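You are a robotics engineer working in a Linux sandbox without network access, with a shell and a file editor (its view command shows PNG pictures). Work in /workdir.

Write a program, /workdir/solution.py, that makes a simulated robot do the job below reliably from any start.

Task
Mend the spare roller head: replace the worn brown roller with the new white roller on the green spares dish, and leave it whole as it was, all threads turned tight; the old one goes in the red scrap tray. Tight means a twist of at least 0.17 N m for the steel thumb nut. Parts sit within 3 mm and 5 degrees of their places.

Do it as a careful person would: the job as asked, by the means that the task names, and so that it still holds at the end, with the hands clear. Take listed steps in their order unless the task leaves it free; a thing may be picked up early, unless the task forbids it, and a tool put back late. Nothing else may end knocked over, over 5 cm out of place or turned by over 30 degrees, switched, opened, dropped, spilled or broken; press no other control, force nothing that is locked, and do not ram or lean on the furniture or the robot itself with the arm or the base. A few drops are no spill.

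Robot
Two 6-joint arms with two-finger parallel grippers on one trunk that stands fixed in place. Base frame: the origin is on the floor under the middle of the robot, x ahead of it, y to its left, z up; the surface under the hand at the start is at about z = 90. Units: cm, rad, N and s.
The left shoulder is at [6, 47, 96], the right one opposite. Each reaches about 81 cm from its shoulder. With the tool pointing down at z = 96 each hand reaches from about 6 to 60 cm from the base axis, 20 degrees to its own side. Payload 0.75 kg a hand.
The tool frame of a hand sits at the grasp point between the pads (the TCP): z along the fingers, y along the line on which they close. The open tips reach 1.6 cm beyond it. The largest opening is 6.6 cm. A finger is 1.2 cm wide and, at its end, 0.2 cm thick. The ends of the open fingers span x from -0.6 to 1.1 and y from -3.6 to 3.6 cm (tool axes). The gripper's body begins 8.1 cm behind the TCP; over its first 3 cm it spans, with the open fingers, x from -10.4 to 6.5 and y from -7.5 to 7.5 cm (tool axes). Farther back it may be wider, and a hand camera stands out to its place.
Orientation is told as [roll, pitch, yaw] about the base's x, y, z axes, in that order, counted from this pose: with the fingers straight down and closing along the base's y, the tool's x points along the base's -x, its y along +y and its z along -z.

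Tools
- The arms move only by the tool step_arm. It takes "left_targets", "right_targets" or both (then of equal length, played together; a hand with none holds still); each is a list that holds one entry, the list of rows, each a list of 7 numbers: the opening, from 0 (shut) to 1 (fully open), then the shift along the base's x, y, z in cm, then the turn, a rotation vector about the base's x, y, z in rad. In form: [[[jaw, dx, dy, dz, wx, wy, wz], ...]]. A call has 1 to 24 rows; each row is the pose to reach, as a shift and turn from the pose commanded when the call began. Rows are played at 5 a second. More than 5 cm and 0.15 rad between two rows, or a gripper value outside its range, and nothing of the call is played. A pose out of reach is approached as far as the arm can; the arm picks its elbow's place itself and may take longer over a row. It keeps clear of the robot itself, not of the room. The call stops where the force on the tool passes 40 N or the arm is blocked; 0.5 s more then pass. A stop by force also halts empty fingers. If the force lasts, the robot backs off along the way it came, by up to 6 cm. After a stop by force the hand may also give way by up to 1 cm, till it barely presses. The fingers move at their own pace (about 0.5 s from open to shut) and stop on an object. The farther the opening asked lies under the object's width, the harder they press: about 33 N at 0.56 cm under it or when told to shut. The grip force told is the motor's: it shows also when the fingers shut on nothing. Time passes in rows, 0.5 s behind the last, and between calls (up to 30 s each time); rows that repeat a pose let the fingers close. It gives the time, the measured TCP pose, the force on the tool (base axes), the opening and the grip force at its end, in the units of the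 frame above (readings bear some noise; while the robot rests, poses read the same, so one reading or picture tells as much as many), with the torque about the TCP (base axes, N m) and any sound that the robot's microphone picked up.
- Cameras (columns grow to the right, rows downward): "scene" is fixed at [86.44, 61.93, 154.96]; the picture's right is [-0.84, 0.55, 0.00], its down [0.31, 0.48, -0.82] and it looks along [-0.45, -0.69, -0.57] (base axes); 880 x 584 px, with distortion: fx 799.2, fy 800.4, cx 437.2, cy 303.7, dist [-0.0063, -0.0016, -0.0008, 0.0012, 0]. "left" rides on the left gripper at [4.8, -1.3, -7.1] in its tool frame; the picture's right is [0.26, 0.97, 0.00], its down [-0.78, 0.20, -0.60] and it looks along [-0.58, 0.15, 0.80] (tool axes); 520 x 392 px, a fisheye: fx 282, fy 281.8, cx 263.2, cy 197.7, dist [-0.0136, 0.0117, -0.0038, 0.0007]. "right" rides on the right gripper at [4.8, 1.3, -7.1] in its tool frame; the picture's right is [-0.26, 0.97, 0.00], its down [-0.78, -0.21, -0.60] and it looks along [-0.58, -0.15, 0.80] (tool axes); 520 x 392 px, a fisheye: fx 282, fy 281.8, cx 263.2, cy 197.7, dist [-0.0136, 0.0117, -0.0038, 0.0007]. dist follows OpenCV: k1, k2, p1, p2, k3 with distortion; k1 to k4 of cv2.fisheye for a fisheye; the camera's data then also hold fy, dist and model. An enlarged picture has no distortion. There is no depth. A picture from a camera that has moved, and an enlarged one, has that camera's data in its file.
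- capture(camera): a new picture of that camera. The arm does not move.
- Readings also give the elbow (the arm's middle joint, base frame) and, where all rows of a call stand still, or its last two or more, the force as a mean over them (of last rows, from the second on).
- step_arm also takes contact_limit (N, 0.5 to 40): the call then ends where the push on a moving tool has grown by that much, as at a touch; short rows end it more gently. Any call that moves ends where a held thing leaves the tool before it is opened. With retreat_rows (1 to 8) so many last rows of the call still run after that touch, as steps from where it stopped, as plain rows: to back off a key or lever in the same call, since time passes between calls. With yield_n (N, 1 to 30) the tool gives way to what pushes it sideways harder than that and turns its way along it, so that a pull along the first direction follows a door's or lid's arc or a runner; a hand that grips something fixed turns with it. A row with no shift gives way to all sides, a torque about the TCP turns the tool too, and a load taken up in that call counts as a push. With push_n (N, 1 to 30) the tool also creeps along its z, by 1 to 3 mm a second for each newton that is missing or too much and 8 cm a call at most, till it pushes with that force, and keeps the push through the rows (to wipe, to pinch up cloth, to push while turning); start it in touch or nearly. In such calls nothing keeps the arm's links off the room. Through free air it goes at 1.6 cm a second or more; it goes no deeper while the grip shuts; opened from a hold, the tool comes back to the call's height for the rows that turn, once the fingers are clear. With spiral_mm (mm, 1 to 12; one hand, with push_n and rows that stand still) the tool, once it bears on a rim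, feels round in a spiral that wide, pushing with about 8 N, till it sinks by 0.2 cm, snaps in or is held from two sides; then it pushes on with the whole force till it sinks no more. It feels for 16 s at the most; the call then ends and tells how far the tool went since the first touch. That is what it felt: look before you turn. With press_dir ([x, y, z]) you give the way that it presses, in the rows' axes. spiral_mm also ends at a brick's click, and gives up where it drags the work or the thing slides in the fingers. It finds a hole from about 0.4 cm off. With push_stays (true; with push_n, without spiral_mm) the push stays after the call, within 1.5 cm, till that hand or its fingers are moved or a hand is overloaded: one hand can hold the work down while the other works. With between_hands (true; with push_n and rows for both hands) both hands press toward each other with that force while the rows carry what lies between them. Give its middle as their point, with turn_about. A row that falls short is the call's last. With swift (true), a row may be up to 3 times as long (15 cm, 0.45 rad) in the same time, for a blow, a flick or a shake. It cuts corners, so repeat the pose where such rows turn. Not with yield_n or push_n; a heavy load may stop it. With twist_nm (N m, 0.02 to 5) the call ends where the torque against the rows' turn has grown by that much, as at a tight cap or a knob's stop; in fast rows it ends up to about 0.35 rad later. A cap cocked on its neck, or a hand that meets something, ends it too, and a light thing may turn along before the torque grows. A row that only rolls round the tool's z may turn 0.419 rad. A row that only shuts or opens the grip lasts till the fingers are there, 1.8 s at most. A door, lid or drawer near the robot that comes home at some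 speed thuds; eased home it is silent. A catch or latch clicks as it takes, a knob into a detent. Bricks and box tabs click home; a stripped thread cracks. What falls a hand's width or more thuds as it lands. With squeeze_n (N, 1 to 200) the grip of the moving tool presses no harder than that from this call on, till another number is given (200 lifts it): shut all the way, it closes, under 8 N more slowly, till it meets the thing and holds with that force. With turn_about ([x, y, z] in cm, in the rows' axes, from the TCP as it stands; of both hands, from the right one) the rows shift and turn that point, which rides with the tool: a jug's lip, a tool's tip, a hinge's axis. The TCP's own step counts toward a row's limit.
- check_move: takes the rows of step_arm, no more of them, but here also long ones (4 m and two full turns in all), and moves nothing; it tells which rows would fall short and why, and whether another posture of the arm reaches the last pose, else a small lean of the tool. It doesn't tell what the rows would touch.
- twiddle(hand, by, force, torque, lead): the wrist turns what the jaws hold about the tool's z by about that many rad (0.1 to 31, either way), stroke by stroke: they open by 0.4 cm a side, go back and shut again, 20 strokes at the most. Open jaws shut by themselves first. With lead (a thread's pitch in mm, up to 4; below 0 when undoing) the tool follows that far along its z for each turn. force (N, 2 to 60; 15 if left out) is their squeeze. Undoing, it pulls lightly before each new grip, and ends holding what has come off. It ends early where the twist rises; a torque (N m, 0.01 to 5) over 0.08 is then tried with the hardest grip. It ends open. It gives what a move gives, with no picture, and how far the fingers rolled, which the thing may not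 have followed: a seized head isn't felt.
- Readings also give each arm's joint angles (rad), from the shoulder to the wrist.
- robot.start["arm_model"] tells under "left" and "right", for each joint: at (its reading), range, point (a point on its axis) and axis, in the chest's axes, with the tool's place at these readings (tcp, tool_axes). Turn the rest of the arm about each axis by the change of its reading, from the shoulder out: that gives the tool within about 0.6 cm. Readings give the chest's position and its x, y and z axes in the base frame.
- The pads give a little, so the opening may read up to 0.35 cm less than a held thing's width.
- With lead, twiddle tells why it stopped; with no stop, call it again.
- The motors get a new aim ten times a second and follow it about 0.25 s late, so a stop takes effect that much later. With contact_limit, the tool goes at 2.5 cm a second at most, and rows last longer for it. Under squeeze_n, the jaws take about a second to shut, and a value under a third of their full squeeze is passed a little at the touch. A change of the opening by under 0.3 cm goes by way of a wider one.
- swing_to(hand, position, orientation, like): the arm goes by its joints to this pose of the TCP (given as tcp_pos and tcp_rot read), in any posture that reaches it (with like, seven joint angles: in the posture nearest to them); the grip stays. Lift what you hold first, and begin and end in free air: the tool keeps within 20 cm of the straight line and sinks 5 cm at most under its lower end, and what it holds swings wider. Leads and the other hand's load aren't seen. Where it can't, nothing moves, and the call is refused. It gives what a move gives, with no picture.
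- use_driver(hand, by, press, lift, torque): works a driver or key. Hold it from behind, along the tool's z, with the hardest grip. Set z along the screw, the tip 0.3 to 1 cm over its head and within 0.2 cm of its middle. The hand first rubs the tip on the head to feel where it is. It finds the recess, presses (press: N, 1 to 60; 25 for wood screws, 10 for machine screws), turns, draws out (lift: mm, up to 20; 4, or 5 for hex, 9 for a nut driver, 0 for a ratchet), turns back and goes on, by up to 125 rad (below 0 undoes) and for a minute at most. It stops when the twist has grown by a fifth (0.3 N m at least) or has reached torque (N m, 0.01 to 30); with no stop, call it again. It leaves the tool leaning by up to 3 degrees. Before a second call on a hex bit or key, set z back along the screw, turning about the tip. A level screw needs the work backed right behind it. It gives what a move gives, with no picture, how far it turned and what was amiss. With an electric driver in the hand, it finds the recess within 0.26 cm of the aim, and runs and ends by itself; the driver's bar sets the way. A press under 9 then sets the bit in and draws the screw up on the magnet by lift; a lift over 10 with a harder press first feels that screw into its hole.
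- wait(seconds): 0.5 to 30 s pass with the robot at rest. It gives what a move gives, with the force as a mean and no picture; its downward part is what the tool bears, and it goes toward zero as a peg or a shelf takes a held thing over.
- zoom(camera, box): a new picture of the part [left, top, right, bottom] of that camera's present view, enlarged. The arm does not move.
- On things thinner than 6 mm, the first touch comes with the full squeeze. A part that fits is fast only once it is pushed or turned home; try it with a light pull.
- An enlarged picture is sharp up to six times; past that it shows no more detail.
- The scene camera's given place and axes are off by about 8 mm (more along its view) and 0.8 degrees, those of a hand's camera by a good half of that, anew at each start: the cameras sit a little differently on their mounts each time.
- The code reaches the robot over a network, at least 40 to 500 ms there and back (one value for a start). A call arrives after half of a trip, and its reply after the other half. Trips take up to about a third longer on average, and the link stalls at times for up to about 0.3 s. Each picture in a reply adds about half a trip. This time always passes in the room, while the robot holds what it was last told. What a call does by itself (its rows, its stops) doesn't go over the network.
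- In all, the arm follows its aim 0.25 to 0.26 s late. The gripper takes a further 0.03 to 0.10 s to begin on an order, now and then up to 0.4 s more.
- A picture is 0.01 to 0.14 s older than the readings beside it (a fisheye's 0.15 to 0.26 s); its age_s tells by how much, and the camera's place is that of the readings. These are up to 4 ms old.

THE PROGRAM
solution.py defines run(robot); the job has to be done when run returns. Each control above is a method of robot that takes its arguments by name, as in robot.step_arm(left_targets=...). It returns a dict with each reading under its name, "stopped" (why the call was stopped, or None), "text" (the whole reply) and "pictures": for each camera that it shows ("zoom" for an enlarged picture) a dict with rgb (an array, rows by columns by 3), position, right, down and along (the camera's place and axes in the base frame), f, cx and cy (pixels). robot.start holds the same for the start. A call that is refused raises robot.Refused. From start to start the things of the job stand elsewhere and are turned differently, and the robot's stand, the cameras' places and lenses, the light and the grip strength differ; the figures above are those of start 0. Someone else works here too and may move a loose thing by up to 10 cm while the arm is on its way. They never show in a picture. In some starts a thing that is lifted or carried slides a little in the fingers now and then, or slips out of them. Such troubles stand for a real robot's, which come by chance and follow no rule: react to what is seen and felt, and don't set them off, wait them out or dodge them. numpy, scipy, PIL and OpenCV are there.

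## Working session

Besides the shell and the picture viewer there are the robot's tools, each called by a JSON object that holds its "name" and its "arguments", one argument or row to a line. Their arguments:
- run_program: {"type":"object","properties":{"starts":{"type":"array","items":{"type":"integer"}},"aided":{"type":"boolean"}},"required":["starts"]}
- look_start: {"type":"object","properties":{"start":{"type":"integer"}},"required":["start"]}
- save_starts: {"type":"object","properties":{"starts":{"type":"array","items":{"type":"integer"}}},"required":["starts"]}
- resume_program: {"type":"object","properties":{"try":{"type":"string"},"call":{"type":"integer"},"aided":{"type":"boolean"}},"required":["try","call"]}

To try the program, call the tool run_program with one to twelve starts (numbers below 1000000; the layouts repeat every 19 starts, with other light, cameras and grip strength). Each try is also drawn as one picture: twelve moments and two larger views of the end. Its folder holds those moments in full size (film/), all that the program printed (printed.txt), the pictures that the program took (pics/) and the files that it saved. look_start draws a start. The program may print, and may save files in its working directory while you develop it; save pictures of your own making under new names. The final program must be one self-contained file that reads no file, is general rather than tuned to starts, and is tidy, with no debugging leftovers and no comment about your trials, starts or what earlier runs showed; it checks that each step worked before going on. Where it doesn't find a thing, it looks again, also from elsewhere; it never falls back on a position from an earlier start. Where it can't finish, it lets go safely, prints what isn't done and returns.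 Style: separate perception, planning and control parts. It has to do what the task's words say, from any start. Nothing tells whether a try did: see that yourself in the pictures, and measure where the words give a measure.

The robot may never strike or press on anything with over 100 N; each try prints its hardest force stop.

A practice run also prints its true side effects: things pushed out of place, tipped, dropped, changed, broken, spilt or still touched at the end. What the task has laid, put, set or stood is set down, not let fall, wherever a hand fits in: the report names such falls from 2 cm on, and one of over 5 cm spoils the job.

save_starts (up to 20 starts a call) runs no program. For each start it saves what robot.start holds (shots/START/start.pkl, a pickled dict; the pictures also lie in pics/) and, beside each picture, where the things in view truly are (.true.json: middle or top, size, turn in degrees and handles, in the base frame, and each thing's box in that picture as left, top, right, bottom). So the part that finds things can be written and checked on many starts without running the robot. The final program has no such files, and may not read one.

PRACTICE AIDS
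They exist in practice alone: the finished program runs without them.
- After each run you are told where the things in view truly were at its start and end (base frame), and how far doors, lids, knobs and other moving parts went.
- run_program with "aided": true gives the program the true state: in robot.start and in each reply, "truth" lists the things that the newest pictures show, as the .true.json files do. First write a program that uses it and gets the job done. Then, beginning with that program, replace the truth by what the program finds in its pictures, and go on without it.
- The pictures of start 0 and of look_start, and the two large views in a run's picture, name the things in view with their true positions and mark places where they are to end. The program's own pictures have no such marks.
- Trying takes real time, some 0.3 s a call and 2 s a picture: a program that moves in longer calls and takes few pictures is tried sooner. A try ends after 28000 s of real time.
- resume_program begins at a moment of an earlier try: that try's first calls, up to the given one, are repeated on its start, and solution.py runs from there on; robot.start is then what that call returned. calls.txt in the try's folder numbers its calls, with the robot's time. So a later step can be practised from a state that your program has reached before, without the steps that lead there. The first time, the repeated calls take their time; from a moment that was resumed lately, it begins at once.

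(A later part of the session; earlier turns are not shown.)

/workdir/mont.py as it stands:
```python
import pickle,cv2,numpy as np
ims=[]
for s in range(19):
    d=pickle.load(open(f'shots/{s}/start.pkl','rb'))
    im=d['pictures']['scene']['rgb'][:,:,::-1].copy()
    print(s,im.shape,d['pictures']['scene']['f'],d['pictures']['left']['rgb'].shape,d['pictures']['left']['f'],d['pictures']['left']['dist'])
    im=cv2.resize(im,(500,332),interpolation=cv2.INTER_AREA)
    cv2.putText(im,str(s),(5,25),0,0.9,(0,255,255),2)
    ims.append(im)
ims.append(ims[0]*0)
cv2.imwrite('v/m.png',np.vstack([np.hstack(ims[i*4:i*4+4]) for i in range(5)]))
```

```bash
cd /workdir/dev; cat m10_geometry.py m20_parts.py
```

```text
import cv2
import numpy as np
from scipy.optimize import least_squares
from scipy.spatial import ConvexHull
from scipy.spatial.transform import Rotation

# ======================================================================================
# Geometry. Lengths are in cm, angles in rad; a pose is a 4 x 4 matrix.
# ======================================================================================

UP = np.array([0.0, 0.0, 1.0])
TOOL_DOWN = np.diag([-1.0, 1.0, -1.0])


def turn(vector):
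    return Rotation.from_rotvec(vector).as_matrix()


def turn_vector(matrix):
    return Rotation.from_matrix(matrix).as_rotvec()


def pose(position=(0, 0, 0), rotation=None):
    result = np.eye(4)
    result[:3, 3] = position
    if rotation is not None:
        result[:3, :3] = rotation
    return result


def upright(x, y, z, yaw=0.0):
    return pose((x, y, z), turn(UP * yaw))


def inverse(p):
    return pose(-p[:3, :3].T @ p[:3, 3], p[:3, :3].T)


def apply(p, points):
    return np.asarray(points, float) @ p[:3, :3].T + p[:3, 3]


def nudge(vector):
    """The pose for a shift and a rotation vector, given as six numbers."""
    return pose(vector[:3], turn(vector[3:]))


def as_vector(p):
    return np.r_[p[:3, 3], turn_vector(p[:3, :3])]


def unit(v):
    return v / np.maximum(np.linalg.norm(v, axis=-1, keepdims=True), 1e-12)


def wrap(angle, period=2 * np.pi):
    return (angle + period / 2) % period - period / 2


def yaw_of(p):
    return np.arctan2(p[1, 0], p[0, 0])


def tilt_of(p):
    return np.arccos(np.clip(p[2, 2], -1, 1))


# ======================================================================================
# Shapes: solids that yield their edges and tell which sight lines they block
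# ======================================================================================


def line_samples(a, b, spacing):
    a, b = np.asarray(a, float), np.asarray(b, float)
    count = max(2, int(np.linalg.norm(b - a) / spacing))
    share = (np.arange(count)[:, None] + 0.5) / count
    return a + share * (b - a), np.tile(unit(b - a), (count, 1))


def circle_samples(centre, radius, spacing):
    count = max(12, int(2 * np.pi * radius / spacing))
    angle = np.arange(count) * 2 * np.pi / count
    cos, sin, zero = np.cos(angle), np.sin(angle), np.zeros(count)
    return np.c_[cos, sin, zero] * radius + centre, np.c_[-sin, cos, zero]


class Cylinder:
    """An upright cylinder; `edges` names those that show: top, foot, sides."""

    def __init__(self, x, y, radius, foot, top, edges="top foot sides", opaque=True):
        self.centre, self.radius, self.foot, self.top = np.array([x, y], float), radius, foot, top
        self.edges, self.opaque = edges, opaque

    def samples(self, eye, spacing):
        found = [circle_samples((*self.centre, z), self.radius, spacing)
                 for name, z in (("top", self.top), ("foot", self.foot)) if name in self.edges]
        to_eye = eye[:2] - self.centre
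        distance = np.linalg.norm(to_eye)
        if "sides" in self.edges and distance > 1.3 * self.radius:
            for sign in (-1, 1):
                angle = np.arctan2(to_eye[1], to_eye[0]) + sign * np.arccos(self.radius / distance)
                rim = self.centre + self.radius * np.array([np.cos(angle), np.sin(angle)])
                found.append(line_samples((*rim, self.foot), (*rim, self.top), spacing))
        return found

    def blocks(self, points, eye, margin):
        ray = eye - points
        start = points[:, :2] - self.centre
        a = (ray[:, :2] ** 2).sum(1) + 1e-12
        b = (start * ray[:, :2]).sum(1)
        root = b * b - a * ((start ** 2).sum(1) - max(self.radius + margin, 0) ** 2)
        half = np.sqrt(np.maximum(root, 0))
        rise = np.where(np.abs(ray[:, 2]) < 1e-9, 1e-9, ray[:, 2])
        low, high = (self.foot - margin - points[:, 2]) / rise, (self.top + margin - points[:, 2]) / rise
        enter = np.maximum(np.maximum((-b - half) / a, np.minimum(low, high)), 0)
        leave = np.minimum(np.minimum((-b + half) / a, np.maximum(low, high)), 1)
        return (root > 0) & (enter < leave)


class Hull:
    """The convex hull of some corners; `lines` are the edges that show."""

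    def __init__(self, corners, lines=(), opaque=True):
        self.planes = np.unique(ConvexHull(corners).equations.round(9), axis=0)
        self.lines, self.opaque = lines, opaque

    def samples(self, eye, spacing):
        return [line_samples(a, b, spacing) for a, b in self.lines]

    def blocks(self, points, eye, margin):
        outside = points @ self.planes[:, :3].T + self.planes[:, 3] - margin
        rate = (eye - points) @ self.planes[:, :3].T
        rate = np.where(np.abs(rate) < 1e-9, 1e-9, rate)
        crossing = -outside / rate
        enter = np.where(rate < 0, crossing, 0).max(1).clip(min=0)
        leave = np.where(rate > 0, crossing, 1).min(1).clip(max=1)
        return enter < leave


def prism(outline, foot, top, edges="top foot sides", opaque=True):
    low, high = [(*p, foot) for p in outline], [(*p, top) for p in outline]
    lines = []
    for name, ring in (("top", high), ("foot", low)):
        if name in edges:
            lines += zip(ring, ring[1:] + ring[:1])
    if "sides" in edges:
        lines += zip(low, high)
    return Hull(low + high, lines, opaque)


def slab(half_x, half_y, foot, top, **options):
    outline = [(half_x, half_y), (-half_x, half_y), (-half_x, -half_y), (half_x, -half_y)]
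    return prism(outline, foot, top, **options)


def ring(x, y, radius, z):
    return Cylinder(x, y, radius, z, z, "top", opaque=False)


def hidden(points, eye, solids, margin):
    blocked = np.zeros(len(points), bool)
    for solid in solids:
        if solid.opaque:
            blocked |= solid.blocks(points, eye, margin)
    return blocked


def visible_edges(solids, place, others, spacing):
    """Points and tangents, in the body's frame, of the edges that a camera at the origin sees.

    `others` lists (solids, pose in the camera's frame, margin) of what may stand in front.
    """
    eye = inverse(place)[:3, 3]
    found = [(p, t, np.full(len(p), 100 * i + j)) for i, solid in enumerate(solids)
             for j, (p, t) in enumerate(solid.samples(eye, spacing))]
    points, tangents, groups = (np.concatenate(column) for column in zip(*found))
    keep = ~hidden(points, eye, solids, -0.03)
    for other, other_place, margin in others:
        back = inverse(other_place)
        keep &= ~hidden(apply(back @ place, points), back[:3, 3], other, margin)
    return points[keep], tangents[keep], groups[keep]


# ======================================================================================
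# The things of the job. Each has its origin in the middle of its underside, z up.
# The head's x points at its raceway, its y along the line of the two studs.
# ======================================================================================

BENCH_Z = 90.0
STUD_Y, STUD_TOP = 5.2, 8.4
PIN_CIRCLE, PIN_TOP = 2.1, 6.3
PINS = [PIN_CIRCLE * np.array([np.cos(a), np.sin(a)]) for a in np.radians([180, 60, -60])]
ROLLER_SEAT, PLATE_SEAT, COVER_SEAT, NUT_SEAT = 3.6, 5.8, 6.5, 7.4
FINGER_TIP_Z, FULL_OPENING = 1.6, 6.6


def head_shape():
    solids = [slab(4.444, 6.702, 0.39, 2.906), Cylinder(0, 0, 2.893, 3.1, 3.56)]
    for y in (-STUD_Y, STUD_Y):
        solids += [Cylinder(0, y, 0.695, 2.95, COVER_SEAT), Cylinder(0, y, 0.28, COVER_SEAT, STUD_TOP, "top sides")]
    angles = np.linspace(-1.13, 1.13, 9)
    for a, b in zip(angles, angles[1:]):
        corners = ((3.318, a), (4.191, a), (4.191, b), (3.318, b))
        solids.append(prism([(r * np.cos(t), r * np.sin(t)) for r, t in corners], 2.95, 5.145, "top foot"))
    return solids + [Cylinder(x, y, 0.22, ROLLER_SEAT, PIN_TOP, "top sides") for x, y in PINS]


def roller_shape(x=0.0, y=0.0, z=0.0):
    return [Cylinder(x, y, 0.8, z, z + 2.2), ring(x, y, 0.3, z + 2.2)]


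def plate_shape(x=0.0, y=0.0, z=0.0):
    holes = [ring(x + dx, y + dy, 0.352, z + 0.556) for dx, dy in PINS]
    return [Cylinder(x, y, 2.905, z, z + 0.556), Cylinder(x, y, 0.794, z + 0.556, z + 1.915), *holes]


def cover_shape(z=0.0):
    return [slab(2.7, 6.6, z, z + 0.9, opaque=False)]


def nut_shape(x=0.0, y=0.0, z=0.0):
    return [Cylinder(x, y, 0.74, z, z + 0.52, "foot sides"), Cylinder(x, y, 1.227, z + 0.52, z + 1.6),
            ring(x, y, 0.32, z + 1.6)]


def finger_shape(opening):
    """Both fingers in the tool's frame, with the edges that stand out in the hand camera."""
    solids = []
    for side in (-1, 1):
        def at(x, y, z):
            return x, side * (opening / 2 + y), z
        far, near, outer = at(-0.104, -0.01, 1.6), at(0.884, -0.01, 1.6), at(0.884, 0.152, 1.6)
        far_end, outer_end = at(-1.897, 0.491, -3.4), at(1.464, 1.53, -1.4)
        corners = [far, near, outer, at(-0.104, 0.152, 1.6), at(-2.614, 0.691, -5.4), at(2.237, 0.691, -5.4),
                   at(2.237, 3.367, -5.4), at(-2.614, 3.367, -5.4)]
        solids.append(Hull(corners, [(far, far_end), (far, near), (near, outer), (outer, outer_end)]))
        profile = ((2.2, -3.0), (3.3, -4.3), (3.4, -5.2), (2.6, -6.3), (2.6, -8.0), (-2.6, -8.0), (-2.6, -5.4))
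        solids.append(Hull([at(x, y, z) for x, z in profile for y in (0.7, 2.9)]))
    return solids
```

```bash
cd /workdir/dev; cat m30_fit.py m40_arm.py
```

```text
# ======================================================================================
# Perception: pictures, and fitting a shape's edges to them
# ======================================================================================


class Picture:
    """One picture with its lens; `place` is the camera's pose as the robot reads it."""

    def __init__(self, data):
        self.rgb = np.ascontiguousarray(data["rgb"])
        self.height, self.width = self.rgb.shape[:2]
        self.focal = np.array([data["f"], data.get("fy", data["f"])], float)
        self.centre = np.array([data["cx"], data["cy"]], float) - 0.5
        self.model, self.dist = data.get("model"), data.get("dist")
        axes = Rotation.from_matrix(np.c_[data["right"], data["down"], data["along"]]).as_matrix()
        self.place = pose(data["position"], axes)
        self.tones = cv2.GaussianBlur(np.sqrt(self.rgb.astype(np.float32) + 8), (0, 0), 0.7)

    def project(self, points):
        """Pixels of points that are given in the camera's frame."""
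        xy, depth = points[..., :2], points[..., 2:]
        if self.model == "fisheye":
            radius = np.linalg.norm(xy, axis=-1, keepdims=True) + 1e-12
            angle = np.arctan2(radius, depth)
            flat = xy / radius * angle * np.polyval([*self.dist[::-1], 1], np.minimum(angle, 1.4) ** 2)
        else:
            flat = xy / np.maximum(depth, 1e-3)
            if self.model == "radial":
                k1, k2, p1, p2, k3 = self.dist
                u, v = flat[..., 0].clip(-2, 2), flat[..., 1].clip(-2, 2)
                r2 = u * u + v * v
                gain = 1 + r2 * (k1 + r2 * (k2 + r2 * k3))
                flat = np.stack([u * gain + 2 * p1 * u * v + p2 * (r2 + 2 * u * u),
                                 v * gain + p1 * (r2 + 2 * v * v) + 2 * p2 * u * v], -1)
        return flat * self.focal + self.centre

    def rays(self, pixels):
        """Unit sight lines, in the camera's frame, through pixels."""
        flat = (np.asarray(pixels, float) - self.centre) / self.focal
        if self.model != "fisheye":
            return unit(np.concatenate([flat, np.ones_like(flat[..., :1])], -1))
        bent = np.linalg.norm(flat, axis=-1, keepdims=True)
        angle = bent
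        for _ in range(4):
            angle = bent / np.polyval([*self.dist[::-1], 1], angle ** 2)
        return np.concatenate([unit(flat) * np.sin(angle), np.cos(angle)], -1)

    def contains(self, pixels, border=3):
        inside = (pixels >= border).all(-1) & (pixels < np.array([self.width, self.height]) - border).all(-1)
        if self.model == "fisheye":
            inside &= np.linalg.norm((pixels - self.centre) / self.focal, axis=-1) < 1.0
        return inside

    def sample(self, image, pixels):
        grid = pixels.astype(np.float32)
        return cv2.remap(image, grid[..., 0], grid[..., 1], cv2.INTER_LINEAR, borderMode=cv2.BORDER_REPLICATE)

    def edge_lines(self, place, points, tangents):
        """Pixels and unit normals of a body's edge points."""
        pixels = self.project(apply(place, points))
        along = unit(self.project(apply(place, points + 0.01 * tangents)) - pixels)
        return pixels, along[:, ::-1] * (1, -1)

    def edge_profiles(self, pixels, normals, reach):
        """How much of an edge lies at each step along each normal, from 0 to 1, and exactly where."""
        steps = np.arange(-reach - 2, reach + 3)
        line = pixels[:, None] + steps[None, :, None] * normals[:, None]
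        along = normals[:, None, ::-1] * (1, -1)
        strips = [self.sample(self.tones, line + k * along) for k in (-1.5, 0, 1.5)]
        mean = sum(strips) / 3
        across = np.linalg.norm(mean[:, 2:] - mean[:, :-2], axis=-1) / 2
        lengthwise = np.linalg.norm(strips[2] - strips[0], axis=-1)[:, 1:-1] / 3
        before, here, after = across[:, :-2], across[:, 1:-1], across[:, 2:]
        clean = np.maximum(here - 1.5 * lengthwise[:, 1:-1], 0)
        strength = clean ** 2 / (clean ** 2 + 0.2 ** 2) * ((here >= before) & (here > after))
        shift = (before - after) / np.minimum(2 * (before - 2 * here + after), -1e-6)
        return strength, steps[2:-2] + shift.clip(-0.5, 0.5)


class Fit:
    """A body's pose in the camera's frame; `support` is the share of its edges that was found."""

    def __init__(self, place, support, count, covariance):
        self.place, self.support, self.count, self.covariance = place, support, count, covariance


def fit_edges(pictures, solids, place, prior, spread, others=(), reach=0.02, spacing=0.2):
    """Refine a body's pose in the camera's frame from pictures that share that frame.

    `spread` is how far the pose may lie from `prior`, as six standard deviations in the body's
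    frame or as a covariance; `reach` is the angle of view within which edges are first sought.
    """
    spread = np.asarray(spread, float)
    stiffness = np.diag(spread ** -2) if spread.ndim == 1 else np.linalg.inv(spread)
    finest = 0.8 / max(picture.focal[0] for picture in pictures)
    widths = list(np.geomspace(max(reach / 2, finest), finest, 5)) + [finest]
    for width in widths:
        points, tangents, groups = visible_edges(solids, place, others, spacing)
        targets = []
        for picture in pictures:
            pixels, normals = picture.edge_lines(place, points, tangents)
            seen = picture.contains(pixels)
            if seen.any():
                sigma = max(width * picture.focal[0], 0.8)
                profile = picture.edge_profiles(pixels[seen], normals[seen], int(2.5 * sigma + 2))
                share = 1 / np.sqrt(np.bincount(groups[seen])[groups[seen]])
                targets.append((picture, points[seen], pixels[seen], normals[seen], sigma, share, *profile))
        support = count = 0
        for _ in range(3):
            matrix, gradient = stiffness.copy(), -stiffness @ as_vector(inverse(prior) @ place)
            support = count = 0
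            for picture, seen, pixels, normals, sigma, share, strength, offsets in targets:
                now = picture.project(apply(place, seen))
                moved = [picture.project(apply(place @ nudge(1e-4 * axis), seen)) for axis in np.eye(6)]
                slope = np.stack([((m - now) * normals).sum(1) * 1e4 for m in moved], 1)
                misses = offsets - ((now - pixels) * normals).sum(1)[:, None]
                belief = strength * np.exp(-0.5 * (misses / sigma) ** 2)
                total = belief.sum(1)
                miss = (belief * misses).sum(1) / (total + 1e-9)
                weight = total / (total + 0.15) * share / sigma ** 2
                matrix += slope.T @ (slope * weight[:, None])
                gradient += slope.T @ (weight * miss)
                support += (strength * np.exp(-0.5 * (misses / (1.5 * sigma)) ** 2)).max(1).sum()
                count += len(seen)
            place = place @ nudge(np.linalg.solve(matrix, gradient))
    return Fit(place, support / max(count, 1), count, np.linalg.inv(matrix))


def edge_maps(picture, blur):
    """For each of eight directions, how near every pixel is to an edge with that normal."""
    dx, dy = (cv2.Sobel(picture.tones, cv2.CV_32F, *order) / 8 for order in ((1, 0), (0, 1)))
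    xx, xy, yy = (cv2.blur((a * b).sum(-1), (3, 3)) for a, b in ((dx, dx), (dx, dy), (dy, dy)))
    maps = []
    for angle in np.arange(8) * np.pi / 8:
        c, s = np.cos(angle), np.sin(angle)
        across, lengthwise = c * c * xx + 2 * c * s * xy + s * s * yy, s * s * xx - 2 * c * s * xy + c * c * yy
        clean = np.maximum(across - 4 * lengthwise, 0).astype(np.float32)
        maps.append(cv2.GaussianBlur(clean / (clean + 0.25 ** 2), (0, 0), blur))
    return maps


def search_edges(picture, solids, guesses, span, others=(), keep=6, spacing=0.35):
    """Slide each guessed pose over the picture, up to `span` pixels; return the likeliest poses."""
    maps = [np.pad(m, span) for m in edge_maps(picture, 1.5)]
    size = 2 * span + 1
    found = []
    for place in guesses:
        points, tangents, _ = visible_edges(solids, place, others, spacing)
        pixels, normals = picture.edge_lines(place, points, tangents)
        seen = picture.contains(pixels)
        if seen.sum() < 8:
            continue
        bins = np.round(np.arctan2(normals[seen, 1], normals[seen, 0]) * 8 / np.pi).astype(int) % 8
        score = np.zeros((size, size), np.float32)
        for (u, v), k in zip(np.round(pixels[seen]).astype(int), bins):
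            score += maps[k][v:v + size, u:u + size]
        middle = pixels[seen].mean(0)
        for _ in range(2):
            row, column = np.unravel_index(score.argmax(), score.shape)
            old, new = picture.rays([middle, middle + (column - span, row - span)])
            axis = np.cross(old, new)
            swing = turn(unit(axis) * np.arcsin(np.linalg.norm(axis)))
            found.append((score[row, column] / seen.sum(), pose(rotation=swing) @ place))
            cv2.circle(score, (int(column), int(row)), 6, 0, -1)
    return [place for _, place in sorted(found, key=lambda item: -item[0])[:keep]]


# ======================================================================================
# Control: one arm, with its calibration and a servo that allows for joint friction
# ======================================================================================

SHOULDER, ELBOW = 1, 2
FINE_JOINTS = [1, 3, 4, 5]
ROLL = np.eye(6)[5]


def pose_error(target, actual):
    """Shift and turn, in the base's axes, that lead from one pose to another."""
    return np.r_[target[:3, 3] - actual[:3, 3], turn_vector(target[:3, :3] @ actual[:3, :3].T)]


def shifted(p, error):
    return pose(p[:3, 3] + error[:3], turn(error[3:]) @ p[:3, :3])


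def raised(p, height):
    return pose(UP * height) @ p


class Kinematics:
    def __init__(self, model, chest):
        self.moving = [i for i, (low, high) in enumerate(model["range"]) if high > low]
        self.home = np.array(model["at"])[self.moving]
        self.limits = np.array(model["range"])[self.moving]
        self.points = apply(chest, np.array(model["point"])[self.moving])
        self.axes = unit(np.array(model["axis"])[self.moving] @ chest[:3, :3].T)
        self.tool = chest @ pose(model["tcp"], Rotation.from_matrix(np.transpose(model["tool_axes"])).as_matrix())
        self.shoulder = self.points[SHOULDER]
        self.hand_length = np.linalg.norm(self.tool[:3, 3] - self.points[4])
        self.span = (np.linalg.norm(self.points[ELBOW] - self.shoulder)
                     + np.linalg.norm(self.points[4] - self.points[ELBOW]))

    def forward(self, joints):
        """The tool's pose and its Jacobian."""
        chain, points, axes = np.eye(4), [], []
        for point, axis, rotation in zip(self.points, self.axes, turn(self.axes * (joints - self.home)[:, None])):
            points.append(apply(chain, point))
            axes.append(chain[:3, :3] @ axis)
            chain = chain @ pose(point - rotation @ point, rotation)
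        tool = chain @ self.tool
        return tool, np.c_[np.cross(axes, tool[:3, 3] - np.array(points)), axes].T

    def solve(self, target, joints, rounds=30):
        """Joint angles near the given ones that bring the tool to a pose, or as close as they can."""
        scale = np.array([1, 1, 1, 20, 20, 20.0])
        for _ in range(rounds):
            tool, jacobian = self.forward(joints)
            error, jacobian = pose_error(target, tool) * scale, jacobian * scale[:, None]
            if np.abs(error).max() < 1e-3:
                break
            step = np.linalg.solve(jacobian.T @ jacobian + 0.1 * np.eye(6), jacobian.T @ error)
            joints = (joints + step / max(1, np.abs(step).max() / 0.3)).clip(*self.limits.T)
        return joints


class Calibration:
    """Where the tool truly is for a reading: joint offsets, a shift of the base and of the tool."""

    SPREAD = np.r_[0.01, 0.01, 0.01, 0.04, 0.04, 0.04, 1.0, 1.0, 0.4, 0.005, 0.005, 0.02,
                   0.05, 0.05, 0.08, 0.003, 0.003, 0.003]
    NOISE = np.diag(np.r_[[0.03] * 3, [0.002] * 3] ** 2)

    def __init__(self, kinematics):
        self.kinematics = kinematics
        self.state, self.covariance = np.zeros(18), np.diag(self.SPREAD ** 2)

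    def correct(self, joints, reading, state=None):
        state = self.state if state is None else state
        bent = self.kinematics.forward(joints + state[:6])[0] @ inverse(self.kinematics.forward(joints)[0])
        return nudge(state[6:12]) @ bent @ reading @ nudge(state[12:])

    def slope(self, joints, reading):
        back = inverse(self.correct(joints, reading))
        return np.array([as_vector(back @ self.correct(joints, reading, self.state + 1e-5 * axis)) * 1e5
                         for axis in np.eye(18)]).T

    def doubt(self, joints, reading):
        """The covariance of the corrected pose, in the tool's frame."""
        slope = self.slope(joints, reading)
        return slope @ self.covariance @ slope.T + self.NOISE

    def learn(self, joints, reading, seen, covariance):
        self.covariance = self.covariance + np.diag((0.03 * self.SPREAD) ** 2)
        slope = self.slope(joints, reading)
        gain = self.covariance @ slope.T @ np.linalg.inv(slope @ self.covariance @ slope.T + covariance + self.NOISE)
        self.state = self.state + gain @ as_vector(inverse(self.correct(joints, reading)) @ seen)
        self.covariance = (np.eye(18) - gain @ slope) @ self.covariance


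class Link:
    """The robot, and its latest readings."""

    def __init__(self, robot):
        self.robot, self.readings = robot, robot.start

    def call(self, name, **arguments):
        reply = getattr(self.robot, name)(**arguments)
        if "left_tcp_pos" in reply:
            self.readings = reply
        return reply


class Arm:
    """A joint moves only once its command leads it by `play`; `lead` is how far it leads now."""

    def __init__(self, link, side):
        start = link.robot.start
        self.link, self.side = link, side
        chest = pose(start["chest position"], np.transpose(start["chest axes"]))
        self.kinematics = Kinematics(start["arm_model"][side], chest)
        self.calibration = Calibration(self.kinematics)
        self.play, self.lead = np.array([0.005, 0.015, 0.011, 0.004, 0.004, 0.003]), np.zeros(6)
        self.jaw = 1.0
        self.mount = None

    def value(self, name):
        return np.array(self.link.readings[f"{self.side}_{name}"], float)

    @property
    def joints(self):
        return self.value("joint angles")[self.kinematics.moving]

    @property
    def reading(self):
        return pose(self.value("tcp_pos"), Rotation.from_euler("xyz", self.value("tcp_rot")).as_matrix() @ TOOL_DOWN)

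    @property
    def opening(self):
        return float(self.value("gripper_width"))

    @property
    def tool(self):
        return self.calibration.correct(self.joints, self.reading)

    @property
    def camera(self):
        return self.tool @ inverse(self.mount)

    def joints_for(self, target):
        """The joint angles, as they would read, at which the tool truly has a pose."""
        joints, bias = self.joints, inverse(self.kinematics.forward(self.joints)[0]) @ self.reading
        for _ in range(3):
            model = self.kinematics.forward(joints)[0]
            joints = self.kinematics.solve(target @ inverse(self.calibration.correct(joints, model @ bias)) @ model,
                                           joints)
        return joints

    def send(self, rows, **options):
        rows = [[float(self.jaw), *map(float, row)] for row in rows]
        return self.link.call("step_arm", **{f"{self.side}_targets": [rows]}, **options)

    def note_motion(self, commanded, moved):
        lead = (self.lead + commanded - moved).clip(-1.5 * self.play, 1.5 * self.play)
        trust = np.where(commanded * moved > 0, np.abs(moved) / 0.03, 0).clip(0, 1)
        self.lead = lead + trust * (np.sign(moved) * self.play - lead)

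    def travel(self, target, pace=3.0, **options):
        """Go straight to a pose, to within the joints' play, at `pace` cm a row."""
        before, goal = self.joints, self.joints_for(target)
        error = pose_error(self.kinematics.forward(goal)[0], self.kinematics.forward(before)[0])
        count = int(max(np.linalg.norm(error[:3]) / pace, np.linalg.norm(error[3:]) / 0.13)) + 1
        parts = (count + 21) // 22
        count = -(-count // parts)
        for _ in range(parts):
            reply = self.send([error / parts * k / count for k in [*range(1, count + 1), count, count]], **options)
            if reply["stopped"]:
                break
        self.note_motion(goal - before, self.joints - before)
        return reply

    def steer(self, change, rows=1, **options):
        """Turn the joints by small angles, taking up each one's play first."""
        before = self.joints
        take_up = np.tanh(change / 0.004) * self.play - self.lead
        start = before + self.lead
        path = [start + take_up + share * change for share in np.linspace(0, 1, rows + 1)]
        # The robot ignores an aim that is very close to the last one; a slight roll makes it count.
        path += [path[-1] + ROLL * 0.015, path[-1], path[-1]]
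        origin = self.kinematics.forward(start)[0]
        reply = self.send([pose_error(self.kinematics.forward(joints)[0], origin) for joints in path], **options)
        self.note_motion(take_up + change, self.joints - before)
        return reply

    def settle(self, target, point=(0, 0, 0), within=(0.06, 0.15, 0.01), tries=8):
        """Bring a point of the tool to where a pose puts it, within (across, height, yaw); tell if it got there.

        Small errors are left to the shoulder and the wrist, so that the other joints stay stuck.
        """
        goal = target @ pose(point)
        for attempt in range(tries + 1):
            here = self.tool @ pose(point)
            error = pose_error(goal, here)
            coarse = np.linalg.norm(error[:2]) > 0.35 or np.linalg.norm(error[3:5]) > 0.03
            if not coarse and (np.abs([np.linalg.norm(error[:2]), error[2], error[5]]) < within).all():
                return True
            if attempt == tries:
                return False
            if coarse and attempt < tries - 2:
                self.steer(self.joints_for(target) - self.joints, rows=2)
            else:
                self.steer(0.8 * self.fine_change(error, here[:3, 3]))

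    def fine_change(self, error, point):
        """The turn of shoulder and wrist that shifts a point of the tool and yaws it by `error`."""
        tool, jacobian = self.kinematics.forward(self.joints)
        jacobian[:3] += np.cross(jacobian[3:].T, point - tool[:3, 3]).T
        change = np.zeros(6)
        change[FINE_JOINTS] = np.linalg.solve(jacobian[np.ix_([0, 1, 2, 5], FINE_JOINTS)], error[[0, 1, 2, 5]])
        return change

    def measure_play(self):
        """Rock all joints a little and see how much of the command is lost at each reversal."""
        swing, lost = np.array([0.02, 0.04, -0.04, 0.02, 0.03, 0.02]), []
        for sign in (0.5, -1, 1, -1, 1, -1, 0.5):
            before = self.joints
            self.steer(sign * swing)
            lost.append((sign * swing - (self.joints - before)) * np.sign(sign * swing))
            self.lead = np.sign(sign * swing) * self.play
        self.play = (self.play + np.mean(lost[1:], axis=0) / 2).clip(0.001, 0.04)
        self.lead = np.sign(swing) * self.play

    def set_jaw(self, opening, rows=3, **options):
        self.jaw = min(1.0, opening / FULL_OPENING)
        return self.send([np.zeros(6)] * rows, **options)
```

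```bash
cd /workdir/dev; cat x_common.py x3.py dbg.py build.sh mont.py
```

```text
import pickle,time
LOG=open('log.txt','w'); np.set_printoptions(precision=3,suppress=True,linewidth=200)
def say(*a): print(*a,file=LOG,flush=True)
def truth(r,name): return [t for t in r['truth'] if t['name']==name and 'centre' in t]
def cap(link,c): return Picture(link.call('capture',camera=c)['pictures'][c])
def zoom(link,c,box): return Picture(link.call('zoom',camera=c,box=[int(b) for b in box])['pictures']['zoom'])
def down(p,yaw=0,lean=0): return pose(p,turn(UP*yaw)@turn([0,-lean,0])@TOOL_DOWN)
def calib_mount(arm):
    pic=zoom(arm.link,arm.side,[113,40,413,340]); T=inverse(pic.place)@arm.reading; S=finger_shape(FULL_OPENING)
    c=search_edges(pic,S,[T@pose((0,0,z)) for z in(-.8,0,.8)],40,keep=3,spacing=.15)
    f=max([fit_edges([pic],S,x,T,[.5,.5,.7,.007,.007,.007],reach=.03,spacing=.08) for x in c],key=lambda f:f.support)
    arm.mount=f.place; say('mount',f.support,as_vector(inverse(T)@f.place))
def adjoint(p):
    R,t=p[:3,:3],p[:3,3]; A=np.zeros((6,6)); A[:3,:3]=A[3:,3:]=R; A[:3,3:]=np.cross(t,R.T).T; return A
def track(arm,W,S,wide=False,others=(),box=None):
    pics=[cap(arm.link,arm.side)]
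    if box: pics.append(zoom(arm.link,arm.side,box))
    pr=inverse(arm.camera)@W; O=[(finger_shape(arm.opening),arm.mount,.1),*others]
    c=[pr]
    if wide:
        tcp=(inverse(W)@arm.tool)[:3,3]
        c=search_edges(pics[0],S,[pr@pose(tcp)@nudge(np.r_[0,0,0,a,b,c])@pose(-tcp) for a in(-.06,0,.06) for b in(-.06,0,.06) for c in(-.06,0,.06)],24,O,keep=4)
    f=max([fit_edges(pics,S,x,pr,[2,2,2,.1,.1,.1],O,reach=.04 if wide else .02) for x in c],key=lambda f:f.support)
    if f.support<.35 and not wide: say('lost',f.support); return track(arm,W,S,True,others,box)
    seen=W@inverse(f.place)@arm.mount; A=adjoint(inverse(seen)@W)
    e=pose_error(seen,arm.tool); arm.calibration.learn(arm.joints,arm.reading,seen,A@f.covariance@A.T)
    say('track sup %.2f'%f.support,'innov',e[:3],np.degrees(e[3:]),'after',pose_error(seen,arm.tool)[:3],'sd',np.sqrt(np.diag(A@f.covariance@A.T)))
    return pics,f
def whole():
    S=head_shape()+plate_shape(z=PLATE_SEAT)+cover_shape(COVER_SEAT)
    for x,y in PINS: S+=roller_shape(x,y,ROLLER_SEAT)
    for y in(-STUD_Y,STUD_Y): S+=nut_shape(0,y,NUT_SEAT)
    return S
def lean_for(arm,p,slack=.5):
    k=arm.kinematics; d=np.asarray(p)-k.shoulder; h=np.hypot(d[0],d[1])
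    for l in np.arange(0,1,.005):
        if np.hypot(h-k.hand_length*np.sin(l),d[2]+k.hand_length*np.cos(l))<k.span-slack: break
    return np.arctan2(d[1],d[0]),l

def status(arm,msg,T=None):
    r=arm.link.readings; s=arm.side
    say(msg,'t',r['time_s'],'tool',arm.tool[:3,3],'tilt',np.degrees(arm.tool[:2,2]).round(1),'F',r[s+'_contact_force'],'T',r[s+'_torque'],'w',r[s+'_gripper_width'],r[s+'_grasp_force'],'stop',r['stopped'],'' if T is None else pose_error(T,arm.tool))
def tr(link,*names):
    r=link.call('capture',camera='scene')
    for n in names: say('   truth',n,[(t['centre'],t['yaw'],t['tilt']) for t in truth(r,n)])
def extra(r): return [l for l in r['text'].split('\n') if not l.startswith(('left_','right_','chest','time'))]
def szoom(link,p,hw=50):
    sc=Picture(link.robot.start['pictures']['scene']); u,v=sc.project(apply(inverse(sc.place),p)); return zoom(link,'scene',[u-hw,v-hw,u+hw,v+hw])
def run(robot):
    link=Link(robot); L=Arm(link,'left'); R=Arm(link,'right')
    H=truth(robot.start,'spare roller head')[0]['centre']; W=upright(H[0],H[1],90)
    R.travel(down([28,-35,115]))
    L.travel(down(apply(W,[-3,18,10])))
    calib_mount(L); S=whole()
    L.travel(down(apply(W,[-4,2,15]),-.5)); track(L,W,S,True)
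    L.measure_play(); say('play',L.play)
    for y in (5.2,-5.2):
        p=apply(W,[0,y,9.35]); yaw,lean=lean_for(L,p+(0,0,1.2),.3); say('lean',yaw,lean)
        p2=p+(0,0,2.5); L.jaw=4/6.6
        L.travel(down(p2,*lean_for(L,p2))); track(L,W,S if y>0 else S[:-3],box=[133,10,393,270])
        T=down(p,yaw,lean); L.travel(T,pace=.7); status(L,'arrive',T); say(L.settle(T)); status(L,'settled',T)
        track(L,W,S if y>0 else S[:-3],box=[133,10,393,270]); say(L.settle(T)); status(L,'settled',T)
        szoom(link,p)
        for k in range(8):
            r=link.call('twiddle',hand='left',by=-4*np.pi,lead=-1.0,torque=.5); status(L,'twiddle',T); say(extra(r),L.joints); tr(link,'steel thumb nut')
            if k==0: szoom(link,p)
            if L.value('grasp_force')>2: break
        szoom(link,p); cap(link,'left')
        L.jaw=0
        p3=L.tool[:3,3]+(0,0,2); L.travel(shifted(L.tool,np.r_[p3-L.tool[:3,3],turn_vector(down(p3,*lean_for(L,p3))[:3,:3]@down(p,yaw,lean)[:3,:3].T)]),pace=.5); status(L,'lifted'); tr(link,'steel thumb nut')
        zoom(link,'left',[183,70,343,230]); szoom(link,p)
        q=apply(W,[-3+y*.6,15,1.9]); L.travel(down(q+(0,0,10),-.6)); L.travel(down(q+(0,0,1),-.6)); status(L,'over')
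        for k in range(4):
            L.steer(L.fine_change(np.r_[0,0,-.4,0,0,0],L.tool[:3,3])); status(L,'lower')
        tr(link,'steel thumb nut'); L.set_jaw(4); L.travel(down(q+(0,0,10),-.6)); tr(link,'steel thumb nut')
import json,glob,pickle,sys,os
for f in sorted(glob.glob('/workdir/dev/m[0-9]*.py')): exec(compile(open(f).read(),f,'exec'))
def loadpic(path):
    d=json.load(open(path[:-4]+'.json')); d['rgb']=cv2.imread(path)[:,:,::-1]; return Picture(d)
def overlay(pic,items,scale=2,spacing=0.08):
    im=cv2.resize(pic.rgb[:,:,::-1],None,fx=scale,fy=scale,interpolation=cv2.INTER_CUBIC).copy()
    cols=[(0,0,255),(0,255,0),(255,0,255),(255,128,0),(0,255,255)]
    for k,(solids,place,others) in enumerate(items):
        p,t,g=visible_edges(solids,place,others,spacing)
        px=pic.project(apply(place,p)); px=px[pic.contains(px,0)]
        q=np.round((px+.5)*scale-.5).astype(int)
        q=q[(q[:,0]<im.shape[1])&(q[:,1]<im.shape[0])]
        im[q[:,1],q[:,0]]=cols[k%5]
        if scale>=2:
            q=q[(q[:,0]<im.shape[1]-1)&(q[:,1]<im.shape[0]-1)]
            im[q[:,1]+1,q[:,0]]=cols[k%5]; im[q[:,1],q[:,0]+1]=cols[k%5]; im[q[:,1]+1,q[:,0]+1]=cols[k%5]
    return im
def grid(ims,n,w=None):
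    if w: ims=[cv2.resize(i,(w,int(i.shape[0]*w/i.shape[1])),interpolation=cv2.INTER_AREA) for i in ims]
    W=max(i.shape[1] for i in ims); ims=list(ims)
    while len(ims)%n: ims.append(ims[0]*0)
    rows=[]
    for i in range(0,len(ims),n):
        H=max(x.shape[0] for x in ims[i:i+n])
        rows.append(np.hstack([np.pad(x,((0,H-x.shape[0]),(0,W-x.shape[1]),(0,0))) for x in ims[i:i+n]]))
    return np.vstack(rows)
np.set_printoptions(precision=3,suppress=True,linewidth=160)
#!/bin/bash
# build.sh [extra.py]: concatenates the modules (and an experiment) into solution.py
cd /workdir/dev; cat m[0-9]*.py $1 > ../solution.py; python3 -m py_compile ../solution.py && echo built
import sys,cv2,numpy as np
# mont.py out ncols width files...
out,n,w=sys.argv[1],int(sys.argv[2]),int(sys.argv[3])
ims=[]
for f in sys.argv[4:]:
    im=cv2.imread(f); h=int(im.shape[0]*w/im.shape[1]); im=cv2.resize(im,(w,h),interpolation=cv2.INTER_AREA if w<im.shape[1] else cv2.INTER_CUBIC)
    cv2.putText(im,f.split('/')[-1][:-4],(3,14),0,0.5,(0,255,255),1); ims.append(im)
while len(ims)%n: ims.append(ims[0]*0)
rows=[]
for i in range(0,len(ims),n):
    H=max(x.shape[0] for x in ims[i:i+n])
    rows.append(np.hstack([np.pad(x,((0,H-x.shape[0]),(0,0),(0,0))) for x in ims[i:i+n]]))
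cv2.imwrite(out,np.vstack(rows))
```

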